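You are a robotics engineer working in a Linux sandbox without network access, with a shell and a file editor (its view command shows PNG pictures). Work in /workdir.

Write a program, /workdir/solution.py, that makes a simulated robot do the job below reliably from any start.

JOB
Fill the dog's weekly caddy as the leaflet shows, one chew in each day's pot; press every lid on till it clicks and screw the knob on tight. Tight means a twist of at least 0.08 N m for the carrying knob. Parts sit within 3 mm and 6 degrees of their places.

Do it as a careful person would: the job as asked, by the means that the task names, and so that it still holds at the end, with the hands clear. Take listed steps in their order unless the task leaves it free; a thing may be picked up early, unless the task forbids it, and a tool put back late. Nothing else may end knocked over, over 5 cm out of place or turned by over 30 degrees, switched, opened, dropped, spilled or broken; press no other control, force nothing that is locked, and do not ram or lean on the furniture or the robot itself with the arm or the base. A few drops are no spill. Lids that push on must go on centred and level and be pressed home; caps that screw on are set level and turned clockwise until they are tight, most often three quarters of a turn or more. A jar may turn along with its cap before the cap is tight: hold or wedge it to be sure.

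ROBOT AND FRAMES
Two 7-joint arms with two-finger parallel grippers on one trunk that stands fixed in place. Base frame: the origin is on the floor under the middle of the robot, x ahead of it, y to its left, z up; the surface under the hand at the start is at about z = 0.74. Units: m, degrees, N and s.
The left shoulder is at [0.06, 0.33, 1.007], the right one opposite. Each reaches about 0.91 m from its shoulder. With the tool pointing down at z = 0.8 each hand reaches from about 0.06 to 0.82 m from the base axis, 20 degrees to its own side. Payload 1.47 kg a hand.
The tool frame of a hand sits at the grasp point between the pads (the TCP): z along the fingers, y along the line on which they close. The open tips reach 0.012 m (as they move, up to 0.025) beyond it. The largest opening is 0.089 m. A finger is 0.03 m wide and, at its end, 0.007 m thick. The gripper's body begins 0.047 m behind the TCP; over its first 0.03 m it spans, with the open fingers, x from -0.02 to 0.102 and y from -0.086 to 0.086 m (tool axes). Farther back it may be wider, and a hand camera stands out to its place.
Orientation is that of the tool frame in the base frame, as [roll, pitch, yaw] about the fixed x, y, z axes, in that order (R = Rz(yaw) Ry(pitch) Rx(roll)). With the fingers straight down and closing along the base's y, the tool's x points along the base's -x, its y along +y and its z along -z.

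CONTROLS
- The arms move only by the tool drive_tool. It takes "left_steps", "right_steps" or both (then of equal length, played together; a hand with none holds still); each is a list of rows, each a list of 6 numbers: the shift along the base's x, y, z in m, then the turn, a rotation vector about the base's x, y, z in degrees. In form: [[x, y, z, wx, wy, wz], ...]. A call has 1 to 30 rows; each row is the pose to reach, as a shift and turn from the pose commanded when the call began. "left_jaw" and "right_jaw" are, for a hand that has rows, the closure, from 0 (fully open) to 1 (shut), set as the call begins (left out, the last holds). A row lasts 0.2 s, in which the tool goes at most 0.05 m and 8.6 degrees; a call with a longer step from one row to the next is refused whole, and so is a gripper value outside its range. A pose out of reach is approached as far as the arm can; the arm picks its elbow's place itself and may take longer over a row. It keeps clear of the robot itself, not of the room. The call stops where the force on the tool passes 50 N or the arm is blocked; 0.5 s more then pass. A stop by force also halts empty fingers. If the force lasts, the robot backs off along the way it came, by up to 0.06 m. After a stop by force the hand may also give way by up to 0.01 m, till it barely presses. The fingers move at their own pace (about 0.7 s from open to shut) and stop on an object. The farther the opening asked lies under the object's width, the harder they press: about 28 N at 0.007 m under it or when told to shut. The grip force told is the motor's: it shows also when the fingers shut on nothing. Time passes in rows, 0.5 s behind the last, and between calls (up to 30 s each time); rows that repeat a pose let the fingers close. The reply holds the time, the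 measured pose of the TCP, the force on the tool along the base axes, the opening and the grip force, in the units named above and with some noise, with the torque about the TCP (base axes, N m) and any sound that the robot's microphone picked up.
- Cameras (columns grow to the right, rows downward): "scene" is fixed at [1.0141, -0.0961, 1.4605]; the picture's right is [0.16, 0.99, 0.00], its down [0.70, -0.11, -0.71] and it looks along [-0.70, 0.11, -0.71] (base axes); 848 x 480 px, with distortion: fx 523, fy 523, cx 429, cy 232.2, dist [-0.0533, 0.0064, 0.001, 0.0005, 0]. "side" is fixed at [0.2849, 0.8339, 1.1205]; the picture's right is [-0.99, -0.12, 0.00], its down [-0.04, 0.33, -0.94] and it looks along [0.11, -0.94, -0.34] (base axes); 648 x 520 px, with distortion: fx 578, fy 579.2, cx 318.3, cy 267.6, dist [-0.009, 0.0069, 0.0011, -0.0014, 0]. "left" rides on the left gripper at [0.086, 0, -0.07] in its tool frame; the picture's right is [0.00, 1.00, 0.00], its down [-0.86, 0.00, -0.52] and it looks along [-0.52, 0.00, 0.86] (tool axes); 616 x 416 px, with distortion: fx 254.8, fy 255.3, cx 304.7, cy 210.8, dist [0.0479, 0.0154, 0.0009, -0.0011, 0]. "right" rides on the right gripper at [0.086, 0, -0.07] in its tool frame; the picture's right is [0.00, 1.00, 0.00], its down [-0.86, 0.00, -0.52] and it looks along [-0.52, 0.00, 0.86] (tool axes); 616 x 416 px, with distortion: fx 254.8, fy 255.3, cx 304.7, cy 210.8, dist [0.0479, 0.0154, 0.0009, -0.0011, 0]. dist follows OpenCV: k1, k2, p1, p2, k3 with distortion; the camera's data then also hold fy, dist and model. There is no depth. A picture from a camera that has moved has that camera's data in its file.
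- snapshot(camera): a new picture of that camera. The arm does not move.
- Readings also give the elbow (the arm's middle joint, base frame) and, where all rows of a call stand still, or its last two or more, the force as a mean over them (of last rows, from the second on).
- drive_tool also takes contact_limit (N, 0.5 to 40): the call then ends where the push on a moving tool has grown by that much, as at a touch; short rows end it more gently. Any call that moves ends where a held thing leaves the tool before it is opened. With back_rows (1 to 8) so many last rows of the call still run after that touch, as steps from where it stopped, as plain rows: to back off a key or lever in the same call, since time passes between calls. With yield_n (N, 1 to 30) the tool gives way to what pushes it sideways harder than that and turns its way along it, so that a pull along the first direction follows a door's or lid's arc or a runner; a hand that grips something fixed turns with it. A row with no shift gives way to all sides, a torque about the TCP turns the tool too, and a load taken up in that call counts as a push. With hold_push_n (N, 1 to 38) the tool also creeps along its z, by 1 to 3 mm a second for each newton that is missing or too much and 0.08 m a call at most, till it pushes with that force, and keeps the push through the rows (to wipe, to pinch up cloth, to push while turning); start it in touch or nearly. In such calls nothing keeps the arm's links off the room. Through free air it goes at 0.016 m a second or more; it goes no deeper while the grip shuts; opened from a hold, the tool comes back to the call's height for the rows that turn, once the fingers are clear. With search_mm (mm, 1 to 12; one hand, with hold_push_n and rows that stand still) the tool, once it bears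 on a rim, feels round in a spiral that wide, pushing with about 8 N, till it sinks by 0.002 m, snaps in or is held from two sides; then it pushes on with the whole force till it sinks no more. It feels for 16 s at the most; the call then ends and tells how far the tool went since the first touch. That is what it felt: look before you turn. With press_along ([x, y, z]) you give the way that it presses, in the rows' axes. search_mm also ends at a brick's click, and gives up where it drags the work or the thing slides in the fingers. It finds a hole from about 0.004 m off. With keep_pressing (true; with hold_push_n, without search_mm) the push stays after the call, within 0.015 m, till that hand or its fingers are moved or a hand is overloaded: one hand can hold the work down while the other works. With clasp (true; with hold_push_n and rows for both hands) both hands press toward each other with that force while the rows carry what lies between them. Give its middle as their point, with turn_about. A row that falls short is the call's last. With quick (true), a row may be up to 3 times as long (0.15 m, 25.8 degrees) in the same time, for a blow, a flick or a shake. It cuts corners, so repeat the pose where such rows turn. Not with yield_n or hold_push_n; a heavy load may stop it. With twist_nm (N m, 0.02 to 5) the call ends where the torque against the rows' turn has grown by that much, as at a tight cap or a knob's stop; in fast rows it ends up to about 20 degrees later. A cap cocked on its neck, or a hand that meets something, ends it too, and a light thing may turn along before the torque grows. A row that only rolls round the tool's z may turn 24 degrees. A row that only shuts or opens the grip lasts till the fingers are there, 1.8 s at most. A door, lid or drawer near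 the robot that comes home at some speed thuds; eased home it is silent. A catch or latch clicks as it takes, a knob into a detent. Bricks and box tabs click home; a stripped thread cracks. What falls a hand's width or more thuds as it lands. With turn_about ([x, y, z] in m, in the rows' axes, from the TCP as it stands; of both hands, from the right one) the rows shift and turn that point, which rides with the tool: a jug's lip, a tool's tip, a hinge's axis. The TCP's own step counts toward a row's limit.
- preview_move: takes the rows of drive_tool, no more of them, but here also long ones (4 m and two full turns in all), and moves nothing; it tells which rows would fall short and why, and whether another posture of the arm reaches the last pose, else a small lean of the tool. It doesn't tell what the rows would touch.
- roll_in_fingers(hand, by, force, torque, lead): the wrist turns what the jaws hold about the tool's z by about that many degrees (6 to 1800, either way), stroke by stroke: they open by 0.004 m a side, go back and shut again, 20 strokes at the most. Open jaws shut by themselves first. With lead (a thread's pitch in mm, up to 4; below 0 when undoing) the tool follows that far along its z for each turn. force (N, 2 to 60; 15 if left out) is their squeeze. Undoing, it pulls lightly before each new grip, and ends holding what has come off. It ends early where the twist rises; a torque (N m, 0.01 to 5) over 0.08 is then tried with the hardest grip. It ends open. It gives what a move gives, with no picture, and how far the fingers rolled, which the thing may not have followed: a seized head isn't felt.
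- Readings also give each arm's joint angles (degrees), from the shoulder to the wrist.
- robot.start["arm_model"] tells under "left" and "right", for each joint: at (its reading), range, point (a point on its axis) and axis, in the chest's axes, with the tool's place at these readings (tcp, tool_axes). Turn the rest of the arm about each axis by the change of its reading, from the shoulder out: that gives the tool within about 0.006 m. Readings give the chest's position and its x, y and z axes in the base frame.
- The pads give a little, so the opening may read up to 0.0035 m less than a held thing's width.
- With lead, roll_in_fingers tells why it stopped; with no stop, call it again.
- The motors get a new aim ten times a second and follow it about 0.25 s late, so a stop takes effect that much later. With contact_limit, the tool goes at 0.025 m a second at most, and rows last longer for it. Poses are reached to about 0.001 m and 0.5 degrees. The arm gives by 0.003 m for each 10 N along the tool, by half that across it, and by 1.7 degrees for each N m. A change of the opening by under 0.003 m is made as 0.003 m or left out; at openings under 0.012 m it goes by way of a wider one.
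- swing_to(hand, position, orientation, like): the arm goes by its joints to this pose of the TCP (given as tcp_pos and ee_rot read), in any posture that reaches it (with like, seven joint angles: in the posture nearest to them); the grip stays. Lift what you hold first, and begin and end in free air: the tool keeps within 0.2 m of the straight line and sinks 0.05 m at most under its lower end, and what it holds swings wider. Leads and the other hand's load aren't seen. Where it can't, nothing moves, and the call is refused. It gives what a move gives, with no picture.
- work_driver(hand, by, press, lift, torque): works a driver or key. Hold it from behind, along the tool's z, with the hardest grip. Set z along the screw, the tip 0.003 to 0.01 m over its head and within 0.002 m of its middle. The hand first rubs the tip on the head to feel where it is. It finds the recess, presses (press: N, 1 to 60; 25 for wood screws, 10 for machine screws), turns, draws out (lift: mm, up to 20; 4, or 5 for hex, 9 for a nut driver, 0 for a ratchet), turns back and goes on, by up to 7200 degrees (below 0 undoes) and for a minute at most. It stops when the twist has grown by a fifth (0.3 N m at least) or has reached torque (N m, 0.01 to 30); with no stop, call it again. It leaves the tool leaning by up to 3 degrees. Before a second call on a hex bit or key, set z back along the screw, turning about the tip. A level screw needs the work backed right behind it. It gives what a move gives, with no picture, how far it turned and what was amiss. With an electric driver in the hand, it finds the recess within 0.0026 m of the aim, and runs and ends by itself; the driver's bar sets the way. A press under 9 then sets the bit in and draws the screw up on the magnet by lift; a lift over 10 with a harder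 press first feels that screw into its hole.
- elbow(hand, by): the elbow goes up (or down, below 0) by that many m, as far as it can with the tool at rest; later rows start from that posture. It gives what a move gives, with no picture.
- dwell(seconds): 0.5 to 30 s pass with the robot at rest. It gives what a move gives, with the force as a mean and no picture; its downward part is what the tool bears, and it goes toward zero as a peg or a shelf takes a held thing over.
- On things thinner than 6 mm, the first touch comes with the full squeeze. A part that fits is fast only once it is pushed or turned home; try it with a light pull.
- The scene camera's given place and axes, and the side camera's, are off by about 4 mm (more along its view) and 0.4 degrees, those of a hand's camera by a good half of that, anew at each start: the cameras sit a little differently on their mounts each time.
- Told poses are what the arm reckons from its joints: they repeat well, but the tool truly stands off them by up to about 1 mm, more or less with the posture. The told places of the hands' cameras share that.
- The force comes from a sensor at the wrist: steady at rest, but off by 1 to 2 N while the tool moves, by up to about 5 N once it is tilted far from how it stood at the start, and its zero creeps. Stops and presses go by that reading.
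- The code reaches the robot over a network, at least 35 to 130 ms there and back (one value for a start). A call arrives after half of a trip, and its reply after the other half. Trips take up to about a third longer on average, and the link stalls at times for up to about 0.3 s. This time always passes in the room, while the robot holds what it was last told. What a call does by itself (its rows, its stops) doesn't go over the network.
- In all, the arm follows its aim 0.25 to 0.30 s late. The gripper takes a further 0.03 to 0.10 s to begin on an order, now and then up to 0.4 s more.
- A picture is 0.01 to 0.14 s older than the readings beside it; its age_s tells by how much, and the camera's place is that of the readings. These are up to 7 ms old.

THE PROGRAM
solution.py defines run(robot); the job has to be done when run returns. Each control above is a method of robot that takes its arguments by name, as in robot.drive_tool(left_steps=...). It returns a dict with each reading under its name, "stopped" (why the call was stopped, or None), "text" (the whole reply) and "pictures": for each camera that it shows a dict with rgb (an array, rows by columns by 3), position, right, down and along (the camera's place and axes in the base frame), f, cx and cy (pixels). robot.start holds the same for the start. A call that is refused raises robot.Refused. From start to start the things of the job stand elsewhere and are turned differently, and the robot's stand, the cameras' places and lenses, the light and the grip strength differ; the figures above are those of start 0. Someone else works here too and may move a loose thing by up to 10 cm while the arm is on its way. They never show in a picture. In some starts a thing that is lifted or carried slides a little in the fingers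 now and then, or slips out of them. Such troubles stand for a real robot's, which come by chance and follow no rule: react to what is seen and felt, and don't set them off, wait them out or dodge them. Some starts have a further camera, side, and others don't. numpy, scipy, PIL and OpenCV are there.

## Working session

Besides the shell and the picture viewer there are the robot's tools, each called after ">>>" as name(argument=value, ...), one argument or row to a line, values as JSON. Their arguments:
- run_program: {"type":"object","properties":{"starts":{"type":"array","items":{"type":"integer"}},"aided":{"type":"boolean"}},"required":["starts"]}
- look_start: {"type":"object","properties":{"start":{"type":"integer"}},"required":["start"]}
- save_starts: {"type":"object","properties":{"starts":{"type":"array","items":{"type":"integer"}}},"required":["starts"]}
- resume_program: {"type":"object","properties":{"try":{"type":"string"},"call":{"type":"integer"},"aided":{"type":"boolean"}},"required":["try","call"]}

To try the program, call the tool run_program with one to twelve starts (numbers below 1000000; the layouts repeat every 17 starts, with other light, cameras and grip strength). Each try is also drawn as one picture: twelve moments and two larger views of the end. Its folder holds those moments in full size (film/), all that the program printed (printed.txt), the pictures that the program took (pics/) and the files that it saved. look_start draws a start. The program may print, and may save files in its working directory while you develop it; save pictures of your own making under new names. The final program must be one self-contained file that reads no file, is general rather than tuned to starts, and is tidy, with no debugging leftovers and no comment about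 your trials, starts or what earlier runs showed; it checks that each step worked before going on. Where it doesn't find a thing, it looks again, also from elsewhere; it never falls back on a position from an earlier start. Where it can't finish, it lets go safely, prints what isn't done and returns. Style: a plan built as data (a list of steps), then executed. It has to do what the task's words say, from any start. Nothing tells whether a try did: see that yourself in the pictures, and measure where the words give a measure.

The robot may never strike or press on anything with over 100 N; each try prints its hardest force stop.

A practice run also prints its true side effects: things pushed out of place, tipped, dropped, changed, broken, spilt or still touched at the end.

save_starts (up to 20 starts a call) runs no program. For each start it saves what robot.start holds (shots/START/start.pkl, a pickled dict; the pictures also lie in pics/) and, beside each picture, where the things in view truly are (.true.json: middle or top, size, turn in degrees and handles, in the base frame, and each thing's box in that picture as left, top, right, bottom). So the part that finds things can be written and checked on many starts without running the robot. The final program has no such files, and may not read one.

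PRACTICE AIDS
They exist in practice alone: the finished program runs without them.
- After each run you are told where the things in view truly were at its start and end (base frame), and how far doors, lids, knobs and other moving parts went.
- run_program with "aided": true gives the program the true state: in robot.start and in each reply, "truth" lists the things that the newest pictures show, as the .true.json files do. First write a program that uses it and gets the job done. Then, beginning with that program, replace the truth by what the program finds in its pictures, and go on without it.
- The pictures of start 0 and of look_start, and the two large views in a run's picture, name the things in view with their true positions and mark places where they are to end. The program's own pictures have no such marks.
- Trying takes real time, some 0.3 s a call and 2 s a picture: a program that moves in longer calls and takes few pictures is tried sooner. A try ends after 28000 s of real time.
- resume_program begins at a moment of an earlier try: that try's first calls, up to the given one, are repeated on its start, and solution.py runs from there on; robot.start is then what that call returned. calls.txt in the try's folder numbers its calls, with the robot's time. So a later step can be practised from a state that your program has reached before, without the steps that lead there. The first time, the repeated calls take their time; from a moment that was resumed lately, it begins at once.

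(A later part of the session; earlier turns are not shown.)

```bash
cd /workdir && cat src/b_fit.py src/b_parts.py
```

```text
# ---------------------------------------------------------------- fitting outlines to pictures

@dataclass
class Edges:
    """Points of a model and where their edges were found in a view."""
    view: View
    points: np.ndarray
    normals: np.ndarray
    found: np.ndarray
    clear: np.ndarray

    def misses(self, pose, camera=None):
        return ((self.view.project(pose.apply(self.points), camera) - self.found) * self.normals).sum(1)

    def errors(self, pose, camera=None):
        return self.misses(pose, camera)[self.clear]


def find_edges(view, pose, points, normals, reach, image, least):
    """Looks along each normal for the steepest fall of `image` (any change, if it has colours)."""
    pixels = view.project(pose.apply(points))
    shown = view.shows(pixels) & view.shows(pixels + 2 * normals) & view.shows(pixels - 2 * normals)
    points, normals, pixels = points[shown], normals[shown], pixels[shown]
    if not len(points):
        return Edges(view, points, normals, pixels, np.zeros(0, bool))
    steps = np.arange(-reach - 2, reach + 2.01, 0.5)
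    tangents = normals[:, ::-1] * [1, -1]
    lines = pixels[:, None] + steps[:, None] * normals[:, None]
    profile = np.mean([view.sample(lines + k * tangents[:, None], image) for k in (-1, 0, 1)], 0)
    slope = 2 * ndimage.gaussian_filter1d(profile, 1.2, axis=1, order=1, mode="nearest")
    slope = np.linalg.norm(slope, axis=2) if slope.ndim == 3 else -slope
    peaks = (slope > np.roll(slope, 1, 1)) & (slope >= np.roll(slope, -1, 1)) & (abs(steps) <= reach)
    best = (np.where(peaks, slope, 0) * np.exp(-0.5 * (steps / reach) ** 2)).argmax(1).clip(1, len(steps) - 2)
    before, at, after = (slope[np.arange(len(best)), best + k] for k in (-1, 0, 1))
    offset = steps[best] + 0.25 * np.clip((before - after) / np.minimum(before - 2 * at + after, -1e-9), -2, 2)
    clear = peaks[np.arange(len(best)), best] & (at > least)
    return Edges(view, points, normals, pixels + offset[:, None] * normals, clear)


def rim_edges(view, caddy, day, reach):
    """The inner edge of an open pot's bright rim."""
    points = circle(POT_INNER_R, n=32) + pot_offset(day)
    pixels = view.project(caddy.apply(points))
    along = np.roll(pixels, -1, 0) - np.roll(pixels, 1, 0)
    normals = unit(along[:, ::-1] * [1, -1])
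    normals *= np.sign(((pixels.mean(0) - pixels) * normals).sum(1))[:, None]
    return find_edges(view, caddy, points, normals, reach, view.brightness, 0.04)


def solve(errors, spreads, scale=0.4):
    """The small step that makes the errors (pixels) least; spreads says how far each value may go."""
    spreads = np.asarray(spreads, float)
    free = spreads > 0

    def step(values):
        full = np.zeros(len(spreads))
        full[free] = values
        return full

    def costs(values):
        e = errors(step(values)) / scale
        return np.r_[np.sign(e) * np.sqrt(np.log1p(e * e)), values / spreads[free]]

    return step(least_squares(costs, np.zeros(free.sum()), method="lm", x_scale=1.0, max_nfev=150,
                              xtol=1e-3, ftol=1e-4).x)


def agreement(edges, pose, within=1.0):
    """How many of the looked-for edge points lie on the model, and their share."""
    good = sum((abs(e.errors(pose)) < within).sum() for e in edges)
    return good, good / max(1, sum(len(e.clear) for e in edges))


def calibrate(views, caddy):
    """The camera's true seat on the hand and the caddy's pose, from several views of the open pots."""
    placed = []
    for view in views:
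        pose = caddy
        for reach in (8, 6, 3):
            edges = [rim_edges(view, pose, day, reach) for day in DAYS]
            pose = pose.nudged(solve(lambda s: np.concatenate([e.errors(pose.nudged(s)) for e in edges]),
                                     [10, 10, 5, 1, 1, 5], reach / 4))
        placed.append(pose)
    edges = [rim_edges(view, pose, day, 2) for view, pose in zip(views, placed) for day in DAYS]
    edges = [Edges(v, *(np.concatenate([getattr(e, name) for e in edges if e.view is v])
                        for name in ("points", "normals", "found", "clear"))) for v in views]
    seat, start = Pose(np.zeros(3)), Pose(np.r_[placed[0].pos[:2], TABLE_Z], turn(UP, heading(placed[0].rot[:, 0])))
    for scale in (3, 0.4):
        step = solve(lambda s: np.concatenate([e.errors(start.nudged(s[:6]), e.view.told @ seat.nudged(s[6:]))
                                               for e in edges]),
                     [20, 20, 0, 0, 0, 10, 5, 5, 5, 0.5, 0.5, 0.5], scale)
        start, seat = start.nudged(step[:6]), seat.nudged(step[6:])
    for view in views:
        view.pose = view.told @ seat
    return seat, start, agreement(edges, start)[1]


# ---------------------------------------------------------------- the loose parts

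@dataclass(eq=False)
class Kind:
    """A sort of part: its convex pieces about its middle, and its colour beside the board's."""
    name: str
    pieces: list
    width: float
    height: float
    bite: float
    light: tuple
    hue: tuple
    chroma: tuple

    @property
    def is_chew(self):
        return self.name.endswith("chew")

    @property
    def points(self):
        return np.concatenate(self.pieces)


def rounded_cube(side, radius):
    ball = unit(np.array([[x, y, z] for x in (0, 1) for y in (0, 1) for z in (0, 1)][1:], float)) * radius
    return np.concatenate([(ball + side / 2 - radius) * [x, y, z] for x in (-1, 1) for y in (-1, 1) for z in (-1, 1)])


def turned_shape(*rings):
    return np.concatenate([circle(radius, z) for radius, z in rings])


CUBE = [rounded_cube(0.017, 0.0032)]
JOINT = Kind("joint chew", CUBE, 0.017, 0.017, 0.007, (-9, -0.02), (-43, -22), (0.36, 0.9))
PROBIOTIC = Kind("probiotic chew", CUBE, 0.017, 0.017, 0.007, (-9, 9), (-135, -85), (0.45, 9))
SALMON = Kind("salmon chew", CUBE, 0.017, 0.017, 0.007, (-0.7, 9), (-24, 5), (0.36, 0.8))
LID = Kind("lid", [turned_shape((0.022, -0.0055), (0.022, 0.005), (0.021, 0.006))],
           0.044, 0.012, 0.0095, (0.3, 9), (-999, 999), (-9, 0.3))
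KNOB = Kind("knob", [turned_shape((0.0153, 0.0003), (0.0164, 0.0014), (0.0164, 0.0121), (0.0135, 0.015)),
                     turned_shape((0.0109, -0.015), (0.0117, -0.0142), (0.0117, 0.0003))],
            0.0334, 0.030, 0.0135, (-9, 0.2), (-70, 10), (0.05, 0.22))
LID_WINDOW, LID_SEAT = circle(0.0168, 0.006), -0.002
KINDS = (JOINT, PROBIOTIC, SALMON, LID, KNOB)


@dataclass(eq=False)
class Part:
    kind: Kind
    pose: Pose
    score: float = 1.0
    setbacks: int = 0


def board_of(caddy):
    """The frame of the board that the caddy is cleated to, at its top face."""
    return caddy @ Pose(np.array([BOARD_SHIFT, 0, BOARD_H]))


def on_board(caddy, points, margin=0.0):
    return (abs(board_of(caddy).local(points)[..., :2]) < np.array(BOARD_HALF) - margin).all(-1)


def ground(caddy, points):
    return caddy.pos[2] + BOARD_H * on_board(caddy, points)


def hide(view, points):
    hull = cv2.convexHull(np.clip(view.project(points), -2000, 2000).astype(np.int32))
    cv2.fillConvexPoly(view.hidden, hull, 1)


def box(xs, ys, zs):
    return np.array([[x, y, z] for x in xs for y in ys for z in zs], float)


def hide_fingers(view, tool, opening):
    half, tip = opening / 2, tip_reach(opening)
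    for side in (-1, 1):
        hide(view, tool.apply(box((-0.016, 0.017), (side * (half + 0.001), side * (half + 0.010)), (tip + 0.001, 0))))
        hide(view, tool.apply(box((-0.016, 0.017), (side * half, side * (half + 0.016)), (tip - 0.018, tip - 0.06))))
        hide(view, tool.apply(box((-0.016, 0.019), (side * half, side * (half + 0.03)), (tip - 0.04, tip - 0.07))))
    view.hidden[-25:] = 1


def measure_tones(view, caddy, usual):
    """Gives the view each pixel's lightness, hue and chroma beside the board's; returns the board's colour."""
    spots = board_of(caddy).apply(box(np.linspace(-0.15, 0.15, 31), np.linspace(-0.31, 0.31, 63), [0]))
    pixels = view.project(spots[flat_distance(spots, caddy.pos) > 0.11])
    pixels = pixels[view.shows(pixels)]
    board = usual
    if len(pixels):
        colours = view.sample(pixels[None])[0]
        greyish = (abs(np.log((colours[:, 0] + 4) / (colours[:, 2] + 4))) < 0.35) & (colours[:, 1] > 30)
        if greyish.sum() > 40:
            board = np.median(colours[greyish], 0)
    ratio = np.log((cv2.GaussianBlur(view.rgb, (0, 0), 0.7) + 4) / (board + 4)).astype(np.float32)
    red, blue = ratio[..., 0] - ratio[..., 1], ratio[..., 2] - ratio[..., 1]
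    view.tones = ratio[..., 1], red, blue
    view.maps = {}
    rows, columns = view.hidden.shape
    coarse = np.stack(np.meshgrid(np.arange(1.5, columns, 4), np.arange(1.5, rows, 4)), -1)
    off_board = ~on_board(caddy, view.on_plane(coarse, caddy.pos[2] + BOARD_H), -0.006)
    view.off_board = cv2.resize(off_board.astype(np.float32), (columns, rows))
    return board


def likeness(view, kind):
    """How much each pixel looks like this kind of part, 0 to 1."""
    def between(values, limits, soft):
        return np.clip(0.5 + np.minimum(values - limits[0], limits[1] - values) / soft, 0, 1)

    if kind not in view.maps:
        light, red, blue = view.tones
        if kind is KNOB:
            red, blue = cv2.GaussianBlur(red, (0, 0), 1.2), cv2.GaussianBlur(blue, (0, 0), 1.2)
        chroma = np.hypot(red, blue)
        match = (between(light, kind.light, 0.3) * between(np.degrees(np.arctan2(blue, red)), kind.hue, 10)
                 * between(chroma, kind.chroma, 0.05 if kind is KNOB else 0.2))
        if kind is KNOB:
            dark = between(light - 0.8 * view.off_board, (-9, -0.55), 0.3)
            match = np.maximum(match, dark * between(chroma, (-9, 0.36), 0.1))
        view.maps[kind] = match.astype(np.float32)
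    return view.maps[kind]


def ring_mean(image, seen, inner, outer, cell):
    """The image's mean over a ring round each cell, and the share of that ring that is seen."""
    n = int(outer / cell) + 1
    radius = np.hypot(*np.mgrid[-n:n + 1, -n:n + 1]) * cell
    ring = ((radius >= inner) & (radius <= outer)).astype(np.float32)
    total, share = (cv2.filter2D(a, -1, ring / ring.sum(), borderType=cv2.BORDER_CONSTANT)
                    for a in (image * seen, seen))
    return total / np.maximum(share, 0.05), share


def spot_parts(view, caddy, margin=0.0):
    """The parts that the view shows round the caddy, at their rough places."""
    cell, board = 0.002, board_of(caddy)
    xs, ys = np.arange(-0.3, 0.28, cell), np.arange(-0.66, 0.66, cell)
    plane = board.apply(np.stack(np.meshgrid(xs, ys, [0], indexing="ij"), -1)[:, :, 0])
    allowed = ((xs > -BOARD_HALF[0] - 0.036 - margin) & (xs < BOARD_HALF[0] + 0.012 + margin))[:, None]
    allowed = allowed & (flat_distance(plane, caddy.pos) > BASE_R + 0.008)
    allowed &= flat_distance(plane, view.pose.pos) < 1.25 * (view.pose.pos[2] - board.pos[2])
    behind = np.zeros_like(view.hidden)
    for piece in [turned_shape((BASE_R + 0.009, BOARD_H), (BASE_R, BASE_H))] + [
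            pot_offset(day) + turned_shape((0.022, -0.026), (0.023, 0.005)) for day in DAYS]:
        cv2.fillConvexPoly(behind, cv2.convexHull(np.clip(view.project(caddy.apply(piece)), -2000, 2000)
                                                  .astype(np.int32)), 1)
    parts = []
    for kind in KINDS:
        points = plane + UP * kind.height * (0.5 if kind.is_chew else 0.65)
        pixels = view.project(points)
        seen = (view.shows(pixels) & (view.sample(pixels, behind) == 0)).astype(np.float32)
        match = view.sample(pixels, likeness(view, kind))
        radius = kind.width / 2
        body, share = ring_mean(match, seen, 0.7 * radius if kind is LID else 0, 0.9 * radius, cell)
        around, _ = ring_mean(match, seen, radius + 0.007, radius + 0.014, cell)
        score = cv2.GaussianBlur((body - around) * np.clip((share - 0.5) / 0.4, 0, 1), (0, 0), 1.0)
        peaks = (score == ndimage.maximum_filter(score, int(1.5 * kind.width / cell) | 1)) & (score > 0.3) & allowed
        for i, j in zip(*np.nonzero(peaks)):
            pos = points[i, j]
            if not on_board(caddy, pos, -0.3 * radius):
                pos = view.on_plane(pixels[i, j], pos[2] - BOARD_H * (0.4 if kind is LID else 1))
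            parts.append(Part(kind, Pose(pos - UP * kind.height * (0 if kind.is_chew else 0.15)), score[i, j]))
    return [p for p in parts if not any(
        q.kind is LID and p.kind is KNOB and flat_distance(p.pose.pos, q.pose.pos) < 0.022 for q in parts)]


def outward(pixels, along):
    normals = unit(along[:, ::-1] * [1, -1])
    return normals * np.sign(((pixels - pixels.mean(0)) * normals).sum(1))[:, None]


def outline(view, kind, pose, spacing=3.0):
    """Points of a part that lie on its silhouette in the view, with their outward normals."""
    hulls = []
    for piece in kind.pieces:
        pixels = view.project(pose.apply(piece)).astype(np.float32)
        order = cv2.convexHull(pixels, returnPoints=False)[:, 0]
        hulls.append((piece[order], pixels[order]))
    points, normals = [], []
    for corners, pixels in hulls:
        sides = np.roll(pixels, -1, 0) - pixels
        lengths = np.maximum(np.linalg.norm(sides, axis=1), 1e-6)
        marks = np.linspace(0, lengths.sum(), int(np.clip(lengths.sum() / spacing, 8, 100)), endpoint=False)
        index = np.searchsorted(np.cumsum(lengths), marks, "right").clip(0, len(lengths) - 1)
        part = ((marks - np.cumsum(lengths)[index]) / lengths[index] + 1)[:, None]
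        at = pixels[index] + part * sides[index]
        free = [all(other is pixels or cv2.pointPolygonTest(other, p.tolist(), True) < -1 for _, other in hulls)
                for p in at]
        points.append((corners[index] + part * (np.roll(corners, -1, 0) - corners)[index])[free])
        normals.append(outward(at, sides[index])[free])
    return np.concatenate(points), np.concatenate(normals)


def part_edges(view, kind, pose, reach, coarse=False, held=False):
    """A part's edges: coarsely by its colour, else by any contrast. Its foot is lost in shadow unless held."""
    points, normals = outline(view, kind, pose)
    if not held:
        lit = points @ pose.rot[2] > (kind.points @ pose.rot[2]).min() + 0.4 * kind.height
        points, normals = points[lit], normals[lit]
    if coarse:
        return find_edges(view, pose, points, normals, reach, likeness(view, kind), 0.08)
    if kind is LID:
        pixels = view.project(pose.apply(LID_WINDOW))
        points = np.r_[points, LID_WINDOW]
        normals = np.r_[normals, outward(pixels, np.roll(pixels, -1, 0) - np.roll(pixels, 1, 0))]
    return find_edges(view, pose, points, normals, reach, view.rgb, 2.5)


def fit_part(views, kind, pose, spreads, coarse=(9, 6, 4), fine=(3, 2), held=False):
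    """The pose that puts the part's outline on its edges in the views, and the share of it that fits."""
    for stage, reach in enumerate(coarse + fine):
        edges = [part_edges(view, kind, pose, reach, stage < len(coarse), held) for view in views]
        if sum(e.clear.sum() for e in edges) < 10:
            return pose, 0.0
        pose = pose.nudged(solve(lambda s: np.concatenate([e.errors(pose.nudged(s)) for e in edges]),
                                 spreads, max(0.6, reach / 4)))
    return pose, min(agreement([part_edges(view, kind, pose, 3, held=held)], pose, 1.2)[1] for view in views)


def resting(kind, pos, rot, floor):
    return Pose(np.r_[pos[:2], floor - (kind.points @ rot[2]).min()], rot)


def locate(views, part, caddy):
    """The part's exact pose from close views: flat on the board or the table, else leaning or lying."""
    kind, pos = part.kind, part.pose.pos
    floors = [caddy.pos[2] + h for h, possible in ((BOARD_H, on_board(caddy, pos, -0.012)),
                                                   (0, not on_board(caddy, pos, 0.005))) if possible]
    spin = 30 if kind.is_chew else 0
    fits = []
    for floor, yaw in product(floors, (0, 30, 60) if kind.is_chew else (0,)):
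        pose, share = fit_part(views, kind, resting(kind, pos, turn(UP, yaw), floor), [10, 10, 0.3, 0, 0, spin])
        fits.append((resting(kind, pose.pos, pose.rot, floor), share))
    flat = max(fits, key=lambda fit: fit[1])
    if flat[1] > (0.6 if kind.is_chew else 0.9):
        return flat
    tilt = 73 if kind is KNOB else 27
    guesses = [Pose(pos, turn(level(way), tilt) @ flat[0].rot) for way in range(0, 360, 45 if kind is KNOB else 90)]
    loose = max((fit_part(views, kind, guess, [10, 10, 10, 20, 20, spin], (9, 6, 4, 4)) for guess in guesses),
                key=lambda fit: fit[1])
    return loose if loose[1] > flat[1] + 0.1 and angle_between(loose[0].axis, UP) > 8 else flat


def locate_held(view, tool, part):
    """The pose, in the tool's frame, of a part between the fingers; it may have slid or tipped on the pads."""
    seen = copy(view)
    seen.pose = tool.inverse() @ view.pose
    spreads = [3, 0.5, 0, 0, 0 if part.kind.is_chew else 3, 0]
    fits = [fit_part([seen], part.kind, part.pose.nudged(np.array([slide, 0, 0, 0, 0, 0.0])), spreads, (),
                     (2, 2) if part.kind.is_chew else (4, 3, 2), held=True)
            for slide in (0, 1.5, -1.5, 3, -3, 4.5, -4.5, 6, -6)]
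    best = max(fits, key=lambda fit: fit[1])
    return fits[0] if fits[0][1] > best[1] - 0.15 else best


def refit_caddy(view, caddy, closed):
    """The caddy's pose as this very view has it, from the open pots' rims and the closed pots' lids."""
    def edges_at(pose, reach):
        edges = [rim_edges(view, pose, day, reach) for day in DAYS if day not in closed]
        for day in closed:
            lid = pot_offset(day) + LID_SEAT * UP
            edges.append(part_edges(view, LID, pose @ Pose(lid), reach))
            edges[-1].points = edges[-1].points + lid
        return edges

    for reach in (5, 3, 2):
        edges = edges_at(caddy, reach)
        caddy = caddy.nudged(solve(lambda s: np.concatenate([e.errors(caddy.nudged(s)) for e in edges]),
                                   [2, 2, 0.5, 0, 0, 0.5], max(0.4, reach / 5)))
    return caddy, agreement(edges_at(caddy, 3), caddy)
```

```bash
cd /workdir && cat src/x_dev.py src/x_exp1.py; cat rp.py lib.py ld.py ed.py tr.py | head -150; ls runs
```

```text
# ---- development only
import pickle as _pk
_log = open("log.txt", "w")
_W = None
def _fmt(x):
    if isinstance(x, Pose):
        r = Rotation.from_matrix(x.rot)
        ax = x.axis
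        return f"<{np.round(x.pos*1000,1).tolist()} ax{np.round(np.degrees(np.arcsin(np.clip(ax[:2],-1,1))),1).tolist()} h{heading(x.rot[:,0]):.1f}>"
    if isinstance(x, np.ndarray): return str(np.round(x*1000, 1).tolist())
    if isinstance(x, (float, np.floating)): return f"{x:.4g}"
    if isinstance(x, (list, tuple)): return "[" + " ".join(_fmt(y) for y in x) + "]"
    return str(x)
def trace(*a):
    print(f"[{_W.calls} {_W.time:.0f}s p{_W.pics}]", *[_fmt(x) for x in a], file=_log, flush=True)
class _Watched:
    def __init__(s, robot):
        s.r = robot; s.start = robot.start; s.Refused = robot.Refused; s.calls = 0; s.pics = 0; s.time = 0.0
        s.truth = robot.start.get("truth") or []; s.state = {}
        s.caddy = None
        s.meta = open("meta.pkl", "wb"); s.full = open("replies.txt", "w")
    def __getattr__(s, name):
        f = getattr(s.r, name)
        def call(**k):
            r = f(**k); s.calls += 1; s.time = r.get("time", s.time)
            if name == "snapshot":
                s.pics += 1; s.truth = r.get("truth") or []
                _pk.dump(dict(n=s.pics, call=s.calls, side=k["camera"], state=dict(s.state), truth=s.truth), s.meta); s.meta.flush()
            else:
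                s.state.update({a: b for a, b in r.items() if a.startswith(("left_", "right_"))})
                side = k.get("hand") or ("left" if "left_steps" in k else "right")
                print(s.calls, name, side, {a: b for a, b in k.items() if "steps" not in a}, *[r.get(f"{side}_{q}") for q in ("tcp_pos", "ee_rot", "force", "torque", "grip_width", "grasp_force", "joint angles")], r.get("stopped"), r.get("heard"), file=s.full, flush=True)
                if r.get("heard") or (r.get("stopped") and "as much as was asked" not in r["stopped"]): trace("NOTE", name, r.get("stopped"), r.get("heard"))
            return r
        return call
def watched(robot):
    global _W
    _W = _Watched(robot); return _W
def _near(kind, pos):
    m = [t for t in _W.truth if kind.name in t["name"]]
    return min(m, key=lambda t: np.linalg.norm(np.array(t["centre"]) - pos)) if m else None
def compare(part):
    t = _near(part.kind, part.pose.pos)
    return t and ["err", part.pose.pos - t["centre"], "tilt", t["tilt"], "yaw", t["yaw"]]
def true_in_hand(hand):
    t = _near(hand.held.kind, hand.pose.pos)
    return t and [hand.pose.local(t["centre"]), "tilt", t["tilt"], "yaw", t["yaw"]]
def true_offset(step):
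    cs = [t for t in _W.start.get("truth") or [] if "caddy" in t["name"]]
    if not cs: return None
    c = np.array(cs[0]["centre"]); c[2] = TABLE_Z
    if "board" in cs[0]["name"]: c[0] += 0.04
    pos = c + (pot_offset(step.day) if step.day else 0.08 * UP)
    t = _near(step.kind, pos)
    return t and [np.r_[t["centre"][:2] - pos[:2], t["centre"][2]], "tilt", t["tilt"], "yaw", t["yaw"], [(u["centre"], u["yaw"]) for u in _W.truth if "caddy" in u["name"] and "board" not in u["name"]]]

_n = [0]
def _seed(job): return int(abs(job.robot.start["left_tcp_pos"][0]) * 1e4) + int(job.robot.start["pictures"]["scene"]["position"][0] * 1e4)
def _fill(self, step):
    global SQUEEZE
    _n[0] += 1; var = "ABCDE"[(_seed(self) + _n[0]) % 5]
    bite, SQUEEZE, gap, wider = dict(A=(0.007, 0.007, 0.0015, 0.008), B=(0.0048, 0.007, 0.0007, 0.008), C=(0.0048, 0.007, 0.0007, 0.002),
                                     D=(0.0048, 0.003, 0.0007, 0.014), E=(0.007, 0.003, 0.0007, 0.002))[var]
    step.kind.bite = bite
    hand, grip = self.bring(step)
    tool, caddy = self.line_up(hand, grip, step)
    tips = tool.apply(finger_points(step.kind.width))[:, 2].min()
    tool = tool.shifted((caddy.pos[2] + RIM_H + gap - tips) * UP)
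    hand.go(tool.shifted(0.02 * UP), step=0.02)
    hand.move(tool, step=0.005, contact_limit=6, rest=2)
    hand.look()
    trace("release", var, hand.pose.pos - tool.pos, hand.read("force"), bool(hand.reply["stopped"]), true_offset(step))
    if np.linalg.norm(hand.pose.pos - tool.pos) > 0.003 or not hand.is_holding():
        raise Setback(f"the {step.kind.name} did not go into the pot")
    if var == "C":
        hand.set_opening(step.kind.width - 0.002); trace("loose", hand.opening, hand.read("grasp_force"))
    self.let_go(hand, wider)
    floor = caddy.apply(pot_offset(step.day) * [1, 1, 0] + (POT_FLOOR_H + step.kind.height / 2) * UP)
    hand.travel(hand.camera_over(floor, 0.16, facing_of(tool.rot), 0.1))
    hand.look()
    trace("RESULT", var, step.day, "lean", angle_between(tool.axis, -UP), "true", true_offset(step))
    SQUEEZE = 0.007
def _close(self, step):
    _n[0] += 1; var = "PQR"[(_seed(self) + _n[0]) % 3]
    hand, grip = self.bring(step)
    tool, caddy = self.line_up(hand, grip, step)
    hand.go(tool.shifted(0.014 * UP), step=0.02)
    hand.sounds.clear()
    hand.move(tool.shifted(-0.004 * UP), step=0.004, contact_limit=5)
    st = lambda tag: trace(tag, var, hand.pose.pos - tool.pos, hand.read("force"), hand.read("torque"), hand.sounds, hand.reply["stopped"])
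    st("touch")
    if hand.pose.pos[2] - tool.pos[2] > 0.0035:
        hand.drive([np.zeros(6)] * 3, hold_push_n=12, search_mm=3); st("search"); trace(hand.reply["text"][:600].replace("\n", " | "))
    if not hand.sounds:
        if var == "P": hand.shift(-0.03 * UP, 0.002, contact_limit=30)
        elif var == "Q": hand.drive([np.zeros(6)] * 10, hold_push_n=30)
        else: hand.drive([np.zeros(6)] * 10, hold_push_n=30, yield_n=2)
        st("press")
    if hand.read("force")[2] > 4:
        hand.drive([np.zeros(6)] * 4, hold_push_n=1); st("eased")
    self.let_go(hand, 0.008)
    self.closed.append(step.day)
    hand.travel(hand.camera_over(grip.seat.pose.pos, 0.15, facing_of(tool.rot), 0.1))
    hand.look()
    trace("RESULT", var, step.day, hand.sounds, "true", true_offset(step))
def _screw(self, step):
    hand, grip = self.bring(step)
    tool, caddy = self.line_up(hand, grip, step)
    hand.sounds.clear()
    hand.go(tool.shifted(0.012 * UP), step=0.02)
    hand.move(tool.shifted(-0.004 * UP), step=0.003, contact_limit=5)
    st = lambda tag: trace(tag, hand.pose.pos - tool.pos, hand.pose, hand.read("force"), hand.read("torque"), hand.opening, hand.sounds, hand.reply["stopped"])
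    st("touch")
    centre = Pose(np.r_[caddy.pos[:2], hand.pose.pos[2]], tool_rot(hand.inward(caddy.pos, 180)))
    hand.set_opening(0.048); hand.held = None
    hand.go(centre)
    for _ in range(9):
        stopped = hand.note(self.robot.roll_in_fingers(hand=hand.side, by=360, force=20, torque=0.06, lead=1.25))
        st("rolled"); trace(hand.reply.get("fingers rolled"), hand.reply.get("strokes"))
        hand.go(centre.at_height(hand.pose.pos[2]))
        if stopped: break
    hand.look(); trace("RESULT knob", true_offset(step))
    push = (0, 8, 15)[_seed(self) % 3]
    for limit in (0.1, 0.15, 0.22, 0.32, 0.5):
        hand.go(Pose(hand.pose.pos, tool_rot(hand.bearing(caddy.pos) + 240)))
        hand.set_opening(0.0); hand.drive([np.zeros(6)] * 3); st("gripped")
        hand.drive([[0, 0, 0, 0, 0, -1.5 * (i + 1)] for i in range(28)], twist_nm=limit, **(dict(hold_push_n=push) if push else {})); st(f"twist {limit} push {push}")
        hand.drive([np.zeros(6)] * 3); st("after")
        hand.set_opening(0.048); hand.go(centre.at_height(hand.pose.pos[2]))
        hand.look(); trace("RESULT knob", true_offset(step))
    hand.back_off(0.05)
Job.fill, Job.close, Job.screw = _fill, _close, _screw
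from lib import *
import re,json,ast
def metas(run):
    out={}
    with open(f'/workdir/runs/{run}/meta.pkl','rb') as f:
        while True:
            try: m=pickle.load(f); out[m['n']]=m
            except EOFError: return out
def ppose(t):
    m=re.match(r'<(\[.*?\]) ax(\[.*?\]) h([-\d.]+)>',t); p=np.array(ast.literal_eval(m[1]))/1000; a=np.sin(np.radians(ast.literal_eval(m[2])))
    return p,a,float(m[3])
def poses(line,down=False):
    out=[]
    for t in re.findall(r'<.*?>',line):
        p,a,h=ppose(t); z=np.r_[a,np.sqrt(1-a@a)*(-1 if down else 1)]
        x=level(h); x[2]=-(x@z)/z[2]; x=unit(x); out.append(Pose(p,np.c_[x,np.cross(z,x),z]))
    return out
class Run:
    def __init__(s,run):
        s.run=run; s.m=metas(run); s.log=open(f'/workdir/runs/{run}/log.txt').read().splitlines()
        s.files=sorted(f for f in glob.glob(f'/workdir/runs/{run}/pics/*.png') if not f.split('/')[-1].startswith('000_'))
        s.cal={}
        for l in s.log:
            if ' calibrated ' in l: s.cal[l.split()[4]]=poses(l)
        try: s.cal=pickle.load(open(f'/workdir/runs/{run}/cal.pkl','rb')); s.cal={k:[Pose(*p) for p in v] for k,v in s.cal.items()}
        except FileNotFoundError: pass
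    def lines(s,key):
        for l in s.log:
            if f'] {key}' in l: yield int(re.match(r'\[\d+ \d+s p(\d+)',l)[1]),l
    def view(s,n):
        f=s.files[n-1]; m=s.m[n]; side=m['side']; j=json.load(open(f[:-4]+'.json')); j['rgb']=cv2.imread(f)[:,:,::-1].copy()
        v=View(j,s.cal[side][1]); st=m['state']
        v.tool=Pose(np.array(st[side+'_tcp_pos']),Rotation.from_euler('xyz',st[side+'_ee_rot'],degrees=True).as_matrix()); v.opening=st[side+'_grip_width']
        hide_fingers(v,v.tool,v.opening); v.caddy=s.cal[side][0]; v.side=side; v.truth=m['truth']
        return v
    def kind(s,n):
        k=[l for p,l in s.lines('STEP') if p<n][-1]
        return [x for x in KINDS if x.name in k][0]
from ld import *
import time
for f in ('a_base','b_fit','b_parts','c_hand','d_grips'): exec(compile(open(f'/workdir/src/{f}.py').read(),f,'exec'))
def toolof(v):
    Rc=np.array([[0,1,0],[-0.8572,0,-0.5149],[-0.5149,0,0.8572]]).T
    return v.told@Pose(CAMERA_AT,Rotation.from_matrix(Rc).as_matrix()).inverse()
import sys,pickle,glob; sys.path.insert(0,'/workdir/src')
import numpy as np, cv2
from tr import truth
from cam import save,grid
def sets():
    for f in sorted(glob.glob('/workdir/runs/*/data.pkl')):
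        yield int(f.split('start')[1].split('/')[0]),pickle.load(open(f,'rb'))
def draw(view,edges,pose,box=None,k=3):
    im=cv2.resize(np.clip(view.rgb,0,255).astype(np.uint8),None,fx=k,fy=k,interpolation=cv2.INTER_CUBIC)
    allp=[]
    for e in edges:
        if e.view is not view or not len(e.points): continue
        p=view.project(pose.apply(e.points)); allp.append(p)
        for a,b,c in zip(p,e.found,e.clear):
            cv2.circle(im,tuple(int(v) for v in np.round((a+.5)*k-.5)),1,(0,255,255),-1)
            if c: cv2.circle(im,tuple(int(v) for v in np.round((b+.5)*k-.5)),1,(255,0,255),-1)
    if box:
        c=np.concatenate(allp).mean(0)*k if allp else view.project(pose.pos)*k
        im=cv2.getRectSubPix(im,(box,box),(float(np.clip(c[0],0,616*k)),float(np.clip(c[1],0,416*k))))
    return im
def sub(f,*pairs):
    s=open(f).read()
    for a,b in pairs:
        assert s.count(a)==1,(f,s.count(a),a)
        s=s.replace(a,b)
    open(f,'w').write(s)
def between(f,a,b,new):
    s=open(f).read(); i=s.index(a); j=s.index(b,i) if b else len(s); open(f,'w').write(s[:i]+new+s[j:])
import json,numpy as np
def truth(s):
    d={}
    for k in ('scene','side','left','right'):
        try: th=json.load(open(f'/workdir/shots/{s%17}/pics/000_{k}.true.json'))['things']
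        except: continue
        for t in th: d[(t['name'],tuple(t['centre']))]=t
    th=list(d.values())
    c=[t for t in th if 'caddy' in t['name']][0]; cc=np.array(c['centre'])
    if 'board' in c['name']: cc[0]+=0.04
    return cc[:2],[t for t in th if 'caddy' not in t['name']]
002_start0
003_start0
004_start0
006_start1
006_start4
007_start1
007_start2
008_start10
008_start13
008_start15
008_start16
008_start4
008_start6
009_start0
009_start2
010_start1
010_start10
010_start13
010_start15
010_start19
010_start3
010_start4
010_start5
010_start6
010_start8
```

```bash
cd /workdir && for s in 1 4 5 19; do echo == $s; grep "twist\|rolled\|after\|RESULT knob" runs/010_start$s/log.txt | cut -c1-330; done
```

```text
== 1
[302 464s p80] rolled [-4.6, -2.7, 1.4] <[444.6, -69.6, 853.8] ax[-0.3, 0.1] h134.2> [0.2 -0.2 -0.5] [0.03 0.05 -0.01] 0.0489 [] None
[305 490s p80] rolled [-4.4, -1.8, -0.0] <[444.8, -68.7, 852.4] ax[-0.1, 0.1] h133.8> [0.1 -0.3 -0.3] [0.02 0.02 -0.01] 0.0489 [] None
[308 516s p80] rolled [-5.0, -2.3, -0.4] <[444.2, -69.2, 852.0] ax[0.3, 0.3] h133.2> [-0.2 -0.4 -0.4] [0.06 0 -0.01] 0.0489 [] None
[311 542s p80] rolled [-4.3, -2.1, -1.8] <[444.9, -69.0, 850.6] ax[-0.0, -0.4] h134.2> [0 -0.3 -0.7] [0.03 0.03 0] 0.0489 [] None
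[314 568s p80] rolled [-5.3, -2.9, -2.6] <[443.9, -69.8, 849.8] ax[0.1, 0.2] h133.6> [0.1 -0.2 -0.4] [0.02 0.04 -0.02] 0.0489 [] None
[317 602s p80] NOTE roll_in_fingers the twist at the wrist rose to the torque asked for None
[317 602s p80] rolled [-4.2, -2.6, -3.7] <[445.0, -69.5, 848.7] ax[0.5, -0.4] h-153.0> [-0.1 -0.2 -0.5] [0.02 0 -0.02] 0.0484 [] the twist at the wrist rose to the torque asked for
[319 606s p81] RESULT knob [[0.0, 0.0, 819.0] tilt 0 yaw 106 [[[0.445 -0.07 0.783] -92]]]
[323 612s p81] twist 0.1 push 15 [-5.5, -3.0, -3.5] <[443.7, -69.9, 848.9] ax[-0.2, -0.2] h12.9> [0.2 -0.2 0.2] [0.06 0.06 -0.09] 0.0328 [] stopped in row 3 (left hand): the torque grew by the amount asked; the commanded pose is now the measured one
[324 614s p81] after [-5.5, -3.0, -3.5] <[443.7, -69.9, 848.9] ax[-0.2, -0.2] h12.9> [0.4 -0.1 -0.2] [0.05 0.07 -0.09] 0.0328 [] None
[327 617s p82] RESULT knob [[0.0, 0.0, 819.0] tilt 0 yaw 105 [[[0.445 -0.07 0.783] -92]]]
[331 625s p82] twist 0.15 push 15 [-5.0, -3.3, -4.2] <[444.2, -70.2, 848.2] ax[0.2, -0.1] h8.2> [-1 0.6 0.8] [0 0.05 -0.1] 0.0332 [] stopped in row 5 (left hand): the torque grew by the amount asked; the commanded pose is now the measured one
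[332 626s p82] after [-5.0, -3.3, -4.2] <[444.2, -70.2, 848.2] ax[0.2, -0.1] h8.2> [0 0.1 -0.4] [0 0.06 -0.08] 0.0332 [] None
[335 630s p83] RESULT knob [[0.0, 0.0, 819.0] tilt 0 yaw 100 [[[0.445 -0.07 0.783] -92]]]
[339 638s p83] twist 0.22 push 15 [-4.8, -3.2, -4.7] <[444.4, -70.1, 847.7] ax[0.0, -0.1] h5.7> [-0.5 0.6 0.5] [-0.05 -0.01 -0.13] 0.0332 [] stopped in row 8 (left hand): the torque grew by the amount asked; the commanded pose is now the measured one
[340 640s p83] after [-4.9, -3.2, -4.7] <[444.3, -70.1, 847.7] ax[0.0, -0.1] h5.7> [0.3 0.2 -0.2] [-0.04 -0.04 -0.14] 0.0332 [] None
[343 643s p84] RESULT knob [[0.0, 0.0, 819.0] tilt 0 yaw 93 [[[0.445 -0.07 0.783] -92]]]
[347 649s p84] twist 0.32 push 15 [-5.0, -3.3, -5.0] <[444.2, -70.2, 847.4] ax[0.1, -0.1] h12.6> [0 0.3 -0.1] [-0.01 0 -0.1] 0.0328 [] stopped in row 3 (left hand): the torque grew by the amount asked; the commanded pose is now the measured one
[348 651s p84] after [-5.0, -3.3, -5.0] <[444.2, -70.2, 847.4] ax[0.1, -0.1] h12.6> [0.2 0.3 -0.5] [0 0.03 -0.11] 0.0328 [] None
[351 654s p85] RESULT knob [[0.0, 0.0, 819.0] tilt 0 yaw 93 [[[0.445 -0.07 0.783] -92]]]
[355 661s p85] twist 0.5 push 15 [-4.8, -3.3, -5.3] <[444.4, -70.2, 847.1] ax[0.3, -0.1] h10.7> [-0.5 0.8 1.2] [-0.03 0.06 -0.14] 0.0328 [] stopped in row 4 (left hand): the torque grew by the amount asked; the commanded pose is now the measured one
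[356 662s p85] after [-4.8, -3.3, -5.3] <[444.4, -70.2, 847.1] ax[0.3, -0.1] h10.7> [0.1 0.1 -0.3] [0.01 0.03 -0.12] 0.0328 [] None
[359 666s p86] RESULT knob [[0.0, 0.0, 819.0] tilt 0 yaw 93 [[[0.445 -0.07 0.783] -92]]]
== 4
[299 490s p80] rolled [-0.5, 1.7, -1.9] <[593.5, 31.3, 851.4] ax[0.1, -0.0] h-29.4> [0.1 0.6 -0.1] [-0.08 0.02 -0.01] 0.0492 [] None
[301 520s p80] rolled [0.6, 1.7, -2.5] <[594.6, 31.3, 850.8] ax[0.3, 0.1] h-29.5> [-0.1 0.8 0] [-0.11 -0.01 -0.01] 0.0499 [] None
[303 550s p80] rolled [0.8, 1.2, -3.1] <[594.8, 30.8, 850.2] ax[-0.0, 0.4] h-29.9> [-0.1 0.8 -0.2] [-0.12 0 -0.02] 0.0499 [] None
[305 581s p80] rolled [0.9, 1.2, -4.1] <[594.9, 30.8, 849.2] ax[0.2, -0.2] h-29.4> [-0.1 0.8 -0.3] [-0.12 -0.01 -0.01] 0.0487 [] None
[307 611s p80] rolled [1.4, 1.0, -4.7] <[595.4, 30.6, 848.6] ax[-0.3, -0.6] h-29.4> [0 0.9 -0.3] [-0.14 0 -0.01] 0.0487 [] None
[309 648s p80] NOTE roll_in_fingers the twist at the wrist rose to the torque asked for None
[309 648s p80] rolled [1.3, 0.9, -6.2] <[595.3, 30.5, 847.1] ax[-0.0, 0.8] h-12.5> [0.1 0.9 -0.1] [-0.14 0.01 -0.01] 0.0487 [] the twist at the wrist rose to the torque asked for
[311 650s p81] RESULT knob [[0.0, 1.0, 819.0] tilt 0 yaw 87 [[[0.595 0.031 0.783] -92]]]
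[315 657s p81] twist 0.1 push 0 [0.8, 1.3, -6.1] <[594.8, 30.9, 847.2] ax[-0.1, 0.2] h29.1> [0.1 1.3 -0.3] [-0.14 0.02 -0.12] 0.0331 [] stopped in row 3 (left hand): the torque grew by the amount asked; the commanded pose is now the measured one
[316 658s p81] after [0.8, 1.3, -6.1] <[594.8, 30.9, 847.2] ax[-0.1, 0.2] h29.2> [0 1 -0.2] [-0.12 0.01 -0.12] 0.0331 [] None
[319 662s p82] RESULT knob [[0.0, 1.0, 819.0] tilt 0 yaw 85 [[[0.595 0.031 0.783] -92]]]
[323 671s p82] twist 0.15 push 0 [0.8, 1.3, -6.0] <[594.8, 30.9, 847.3] ax[0.1, 0.1] h22.2> [0.1 1.3 -0.2] [-0.15 0 -0.06] 0.0331 [] stopped in row 7 (left hand): the torque grew by the amount asked; the commanded pose is now the measured one
[324 673s p82] after [0.8, 1.3, -6.0] <[594.8, 30.9, 847.3] ax[0.1, 0.1] h22.2> [0 1.1 -0.1] [-0.15 0.01 -0.06] 0.0331 [] None
[327 676s p83] RESULT knob [[0.0, 1.0, 819.0] tilt 0 yaw 76 [[[0.595 0.031 0.783] -92]]]
[331 684s p83] twist 0.22 push 0 [1.0, 1.1, -6.3] <[595.0, 30.7, 847.0] ax[0.1, -0.3] h26.7> [-0.1 1.4 -0.1] [-0.15 -0.02 -0.05] 0.0329 [] stopped in row 4 (left hand): the torque grew by the amount asked; the commanded pose is now the measured one
[332 685s p83] after [1.0, 1.1, -6.3] <[595.0, 30.7, 847.0] ax[0.1, -0.3] h26.7> [-0.2 1 -0.1] [-0.13 -0.01 -0.05] 0.0329 [] None
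[335 689s p84] RESULT knob [[0.0, 1.0, 819.0] tilt 0 yaw 72 [[[0.595 0.031 0.783] -92]]]
[339 705s p84] twist 0.32 push 0 [1.2, 1.3, -6.2] <[595.2, 30.9, 847.1] ax[0.0, 0.0] h-10.5> [0 1.2 -0.2] [-0.15 0.02 0.31] 0.0331 [] None
[340 706s p84] after [1.2, 1.3, -6.2] <[595.2, 30.9, 847.1] ax[0.0, 0.0] h-10.6> [-0.3 0.9 -0.3] [-0.13 0.01 0.31] 0.0331 [] None
[343 709s p85] RESULT knob [[0.0, 1.0, 819.0] tilt 0 yaw 33 [[[0.595 0.031 0.783] -132]]]
[347 724s p85] twist 0.5 push 0 [0.8, 1.2, -6.1] <[594.8, 30.8, 847.2] ax[0.4, -0.2] h-10.7> [0.3 0.7 -0.4] [-0.11 0.04 0.26] 0.0331 [] None
[348 726s p85] after [0.8, 1.2, -6.1] <[594.8, 30.8, 847.2] ax[0.4, -0.2] h-10.7> [0.5 0.9 -0.4] [-0.11 0.03 0.24] 0.0331 [] None
[351 729s p86] RESULT knob [[0.0, 1.0, 819.0] tilt 0 yaw -7 [[[0.595 0.031 0.783] -172]]]
== 5
[301 479s p78] rolled [-0.2, -0.9, -1.1] <[493.7, -121.0, 851.5] ax[-0.2, 0.4] h25.7> [0.1 0.2 -0.3] [-0.05 0.02 0.02] 0.05 [] None
[303 509s p78] rolled [0.7, -0.1, -1.9] <[494.6, -120.2, 850.7] ax[-0.2, -0.2] h25.4> [0.2 0.1 -0.2] [-0.04 0.03 0.01] 0.05 [] None
[305 538s p78] rolled [-0.2, -0.4, -3.0] <[493.7, -120.5, 849.6] ax[0.2, 0.2] h25.9> [-0.1 0.3 -0.6] [-0.07 -0.02 0.01] 0.0492 [] None
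[307 568s p78] rolled [0.6, -0.2, -3.7] <[494.5, -120.3, 848.9] ax[-0.4, 0.3] h25.2> [0.2 0.7 -0.2] [-0.13 0.03 0.02] 0.05 [] None
[309 598s p78] rolled [1.5, 0.0, -4.6] <[495.4, -120.1, 848.0] ax[0.0, -0.0] h25.8> [-0.1 0.9 -0.4] [-0.17 -0.02 0.02] 0.0488 [] None
[311 626s p78] NOTE roll_in_fingers the twist at the wrist rose to the torque asked for None
[311 626s p78] rolled [0.0, -0.6, -5.5] <[493.9, -120.7, 847.1] ax[0.2, 0.3] h-75.1> [0.3 0.4 -0.4] [-0.09 0.04 0.02] 0.0496 [] the twist at the wrist rose to the torque asked for
[313 630s p79] RESULT knob [[-1.0, -1.0, 819.0] tilt 0 yaw -173 [[[0.494 -0.121 0.783] -90]]]
[317 636s p79] twist 0.1 push 0 [0.1, -0.7, -5.6] <[494.0, -120.8, 847.0] ax[-0.0, -0.1] h81.8> [0.1 0.8 0.1] [-0.13 0.04 -0.07] 0.0332 [] stopped in row 3 (right hand): the torque grew by the amount asked; the commanded pose is now the measured one
[318 638s p79] after [0.1, -0.7, -5.6] <[494.0, -120.8, 847.0] ax[-0.0, -0.1] h81.8> [0.2 0.8 0] [-0.14 0.04 -0.07] 0.0332 [] None
[321 642s p80] RESULT knob [[-1.0, -1.0, 819.0] tilt 0 yaw -176 [[[0.494 -0.121 0.783] -90]]]
[325 650s p80] twist 0.15 push 0 [0.1, -0.6, -5.6] <[494.0, -120.7, 847.0] ax[-0.0, -0.1] h78.3> [0.1 0.9 -0.1] [-0.12 0.04 -0.14] 0.0328 [] stopped in row 7 (right hand): the torque grew by the amount asked; the commanded pose is now the measured one
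[326 652s p80] after [0.1, -0.6, -5.6] <[494.0, -120.7, 847.0] ax[-0.0, -0.1] h78.3> [0.1 0.8 -0.3] [-0.13 0.02 -0.14] 0.0328 [] None
[329 656s p81] RESULT knob [[-1.0, -1.0, 819.0] tilt 0 yaw 176 [[[0.494 -0.121 0.783] -90]]]
[333 664s p81] twist 0.22 push 0 [0.1, -0.3, -5.6] <[494.0, -120.4, 847.0] ax[-0.0, -0.1] h78.9> [0.2 0.9 -0.1] [-0.13 0.04 -0.08] 0.0332 [] stopped in row 6 (right hand): the torque grew by the amount asked; the commanded pose is now the measured one
[334 665s p81] after [0.1, -0.3, -5.6] <[494.0, -120.4, 847.0] ax[-0.0, -0.1] h78.9> [0.2 0.9 -0.3] [-0.14 0.03 -0.09] 0.0332 [] None
[337 669s p82] RESULT knob [[-1.0, -1.0, 819.0] tilt 0 yaw 170 [[[0.494 -0.121 0.783] -91]]]
[341 684s p82] twist 0.32 push 0 [0.2, -0.4, -5.5] <[494.1, -120.5, 847.1] ax[-0.0, -0.1] h44.4> [0.4 0.6 -0.2] [-0.13 0.05 0.27] 0.0332 [] None
[342 685s p82] after [0.2, -0.4, -5.5] <[494.1, -120.5, 847.1] ax[-0.0, -0.1] h44.4> [0.4 0.6 -0.4] [-0.13 0.05 0.25] 0.0332 [] None
[345 688s p83] RESULT knob [[-1.0, -1.0, 819.0] tilt 0 yaw 129 [[[0.494 -0.121 0.783] -131]]]
[349 703s p83] twist 0.5 push 0 [0.5, -0.4, -5.4] <[494.4, -120.5, 847.2] ax[-0.3, -0.3] h43.8> [0.3 0.9 0.1] [-0.19 0.02 0.29] 0.0328 [] None
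[350 704s p83] after [0.5, -0.4, -5.4] <[494.4, -120.5, 847.2] ax[-0.3, -0.3] h43.8> [0.4 0.8 -0.1] [-0.18 0.03 0.23] 0.0328 [] None
[353 707s p84] RESULT knob [[-1.0, -1.0, 819.0] tilt 0 yaw 90 [[[0.494 -0.121 0.783] -170]]]
== 19
[333 523s p83] rolled [0.4, 0.1, -1.9] <[495.2, -20.1, 851.3] ax[0.3, 0.0] h140.8> [-0.1 0.1 -0.6] [-0.04 -0.01 0] 0.05 [] None
[336 550s p83] rolled [0.4, 1.0, -1.6] <[495.2, -19.2, 851.6] ax[-0.2, -0.5] h140.9> [-0.1 0 -0.2] [-0.02 -0.02 0] 0.05 [] None
[339 576s p83] rolled [-0.6, 0.1, -0.8] <[494.2, -20.1, 852.4] ax[-0.1, -0.1] h141.1> [0.2 -0.3 -0.1] [0.03 0.04 0.01] 0.0496 [] None
[342 603s p83] rolled [-0.3, -0.1, -1.5] <[494.5, -20.3, 851.7] ax[0.1, 0.3] h141.1> [0.2 0 -0.3] [-0.03 0.02 0] 0.0483 [] None
[345 630s p83] rolled [-0.8, 0.5, -2.2] <[494.0, -19.7, 851.0] ax[0.0, -0.1] h140.6> [0.1 -0.5 -0.5] [0.05 0.01 0] 0.0483 [] None
[348 664s p83] NOTE roll_in_fingers the twist at the wrist rose to the torque asked for None
[348 664s p83] rolled [0.0, 0.3, -2.7] <[494.8, -19.9, 850.5] ax[-0.5, 0.2] h-146.1> [0 -0.3 -0.4] [0.02 0 0] 0.0483 [] the twist at the wrist rose to the torque asked for
[350 668s p84] RESULT knob [[-1.0, 0.0, 819.0] tilt 0 yaw 139 [[[0.494 -0.02 0.783] -92]]]
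[354 675s p84] twist 0.1 push 0 [-0.7, 0.4, -2.7] <[494.1, -19.8, 850.5] ax[-0.1, -0.1] h19.7> [0.3 0.1 -0.7] [0.01 0.01 -0.12] 0.0323 [] stopped in row 3 (left hand): the torque grew by the amount asked; the commanded pose is now the measured one
[355 676s p84] after [-0.7, 0.4, -2.7] <[494.1, -19.8, 850.5] ax[-0.1, -0.1] h19.7> [0.3 -0.2 -0.7] [0.04 0.04 -0.11] 0.0323 [] None
[358 680s p85] RESULT knob [[-1.0, 0.0, 819.0] tilt 0 yaw 138 [[[0.494 -0.02 0.783] -92]]]
[362 690s p85] twist 0.15 push 0 [-0.9, 0.4, -2.7] <[493.9, -19.8, 850.5] ax[-0.2, -0.1] h9.3> [0.1 0.1 -0.6] [0.01 -0.03 -0.14] 0.0323 [] stopped in row 10 (left hand): the torque grew by the amount asked; the commanded pose is now the measured one
[363 691s p85] after [-0.9, 0.4, -2.7] <[493.9, -19.8, 850.5] ax[-0.1, -0.1] h9.3> [0.2 0.2 -0.6] [0.03 -0.04 -0.15] 0.0323 [] None
[366 695s p86] RESULT knob [[-1.0, 0.0, 819.0] tilt 0 yaw 126 [[[0.494 -0.02 0.783] -92]]]
[370 702s p86] twist 0.22 push 0 [-0.6, 0.4, -3.0] <[494.2, -19.8, 850.2] ax[-0.0, -0.2] h19.3> [0.7 0 -0.9] [0.02 0.04 -0.15] 0.0326 [] stopped in row 3 (left hand): the torque grew by the amount asked; the commanded pose is now the measured one
[371 703s p86] after [-0.6, 0.4, -3.0] <[494.2, -19.8, 850.2] ax[-0.0, -0.2] h19.3> [0.4 -0.3 -0.9] [0.05 0 -0.15] 0.0326 [] None
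[374 707s p87] RESULT knob [[-1.0, 0.0, 819.0] tilt 0 yaw 124 [[[0.494 -0.02 0.783] -94]]]
[378 722s p87] twist 0.32 push 0 [-0.8, 0.6, -2.9] <[494.0, -19.6, 850.3] ax[-0.2, 0.1] h-20.3> [0.5 -0.1 -0.3] [0.01 0.1 0.25] 0.0326 [] None
[379 724s p87] after [-0.8, 0.6, -2.9] <[494.0, -19.6, 850.3] ax[-0.2, 0.1] h-20.3> [0.1 0 -0.4] [0 0.07 0.25] 0.0326 [] None
[382 727s p88] RESULT knob [[-1.0, 1.0, 819.0] tilt 0 yaw 83 [[[0.494 -0.019 0.783] -134]]]
[386 742s p88] twist 0.5 push 0 [-0.8, 0.4, -2.8] <[494.0, -19.8, 850.4] ax[-0.4, 0.5] h-20.7> [0.3 -0.4 -0.5] [0.02 0.03 0.26] 0.0323 [] None
[387 743s p88] after [-0.8, 0.4, -2.8] <[494.0, -19.8, 850.4] ax[-0.3, 0.3] h-20.7> [0.1 -0.5 -0.5] [-0.01 0.03 0.24] 0.0323 [] None
[390 746s p89] RESULT knob [[-1.0, 0.0, 819.0] tilt 0 yaw 42 [[[0.494 -0.02 0.783] -175]]]
```

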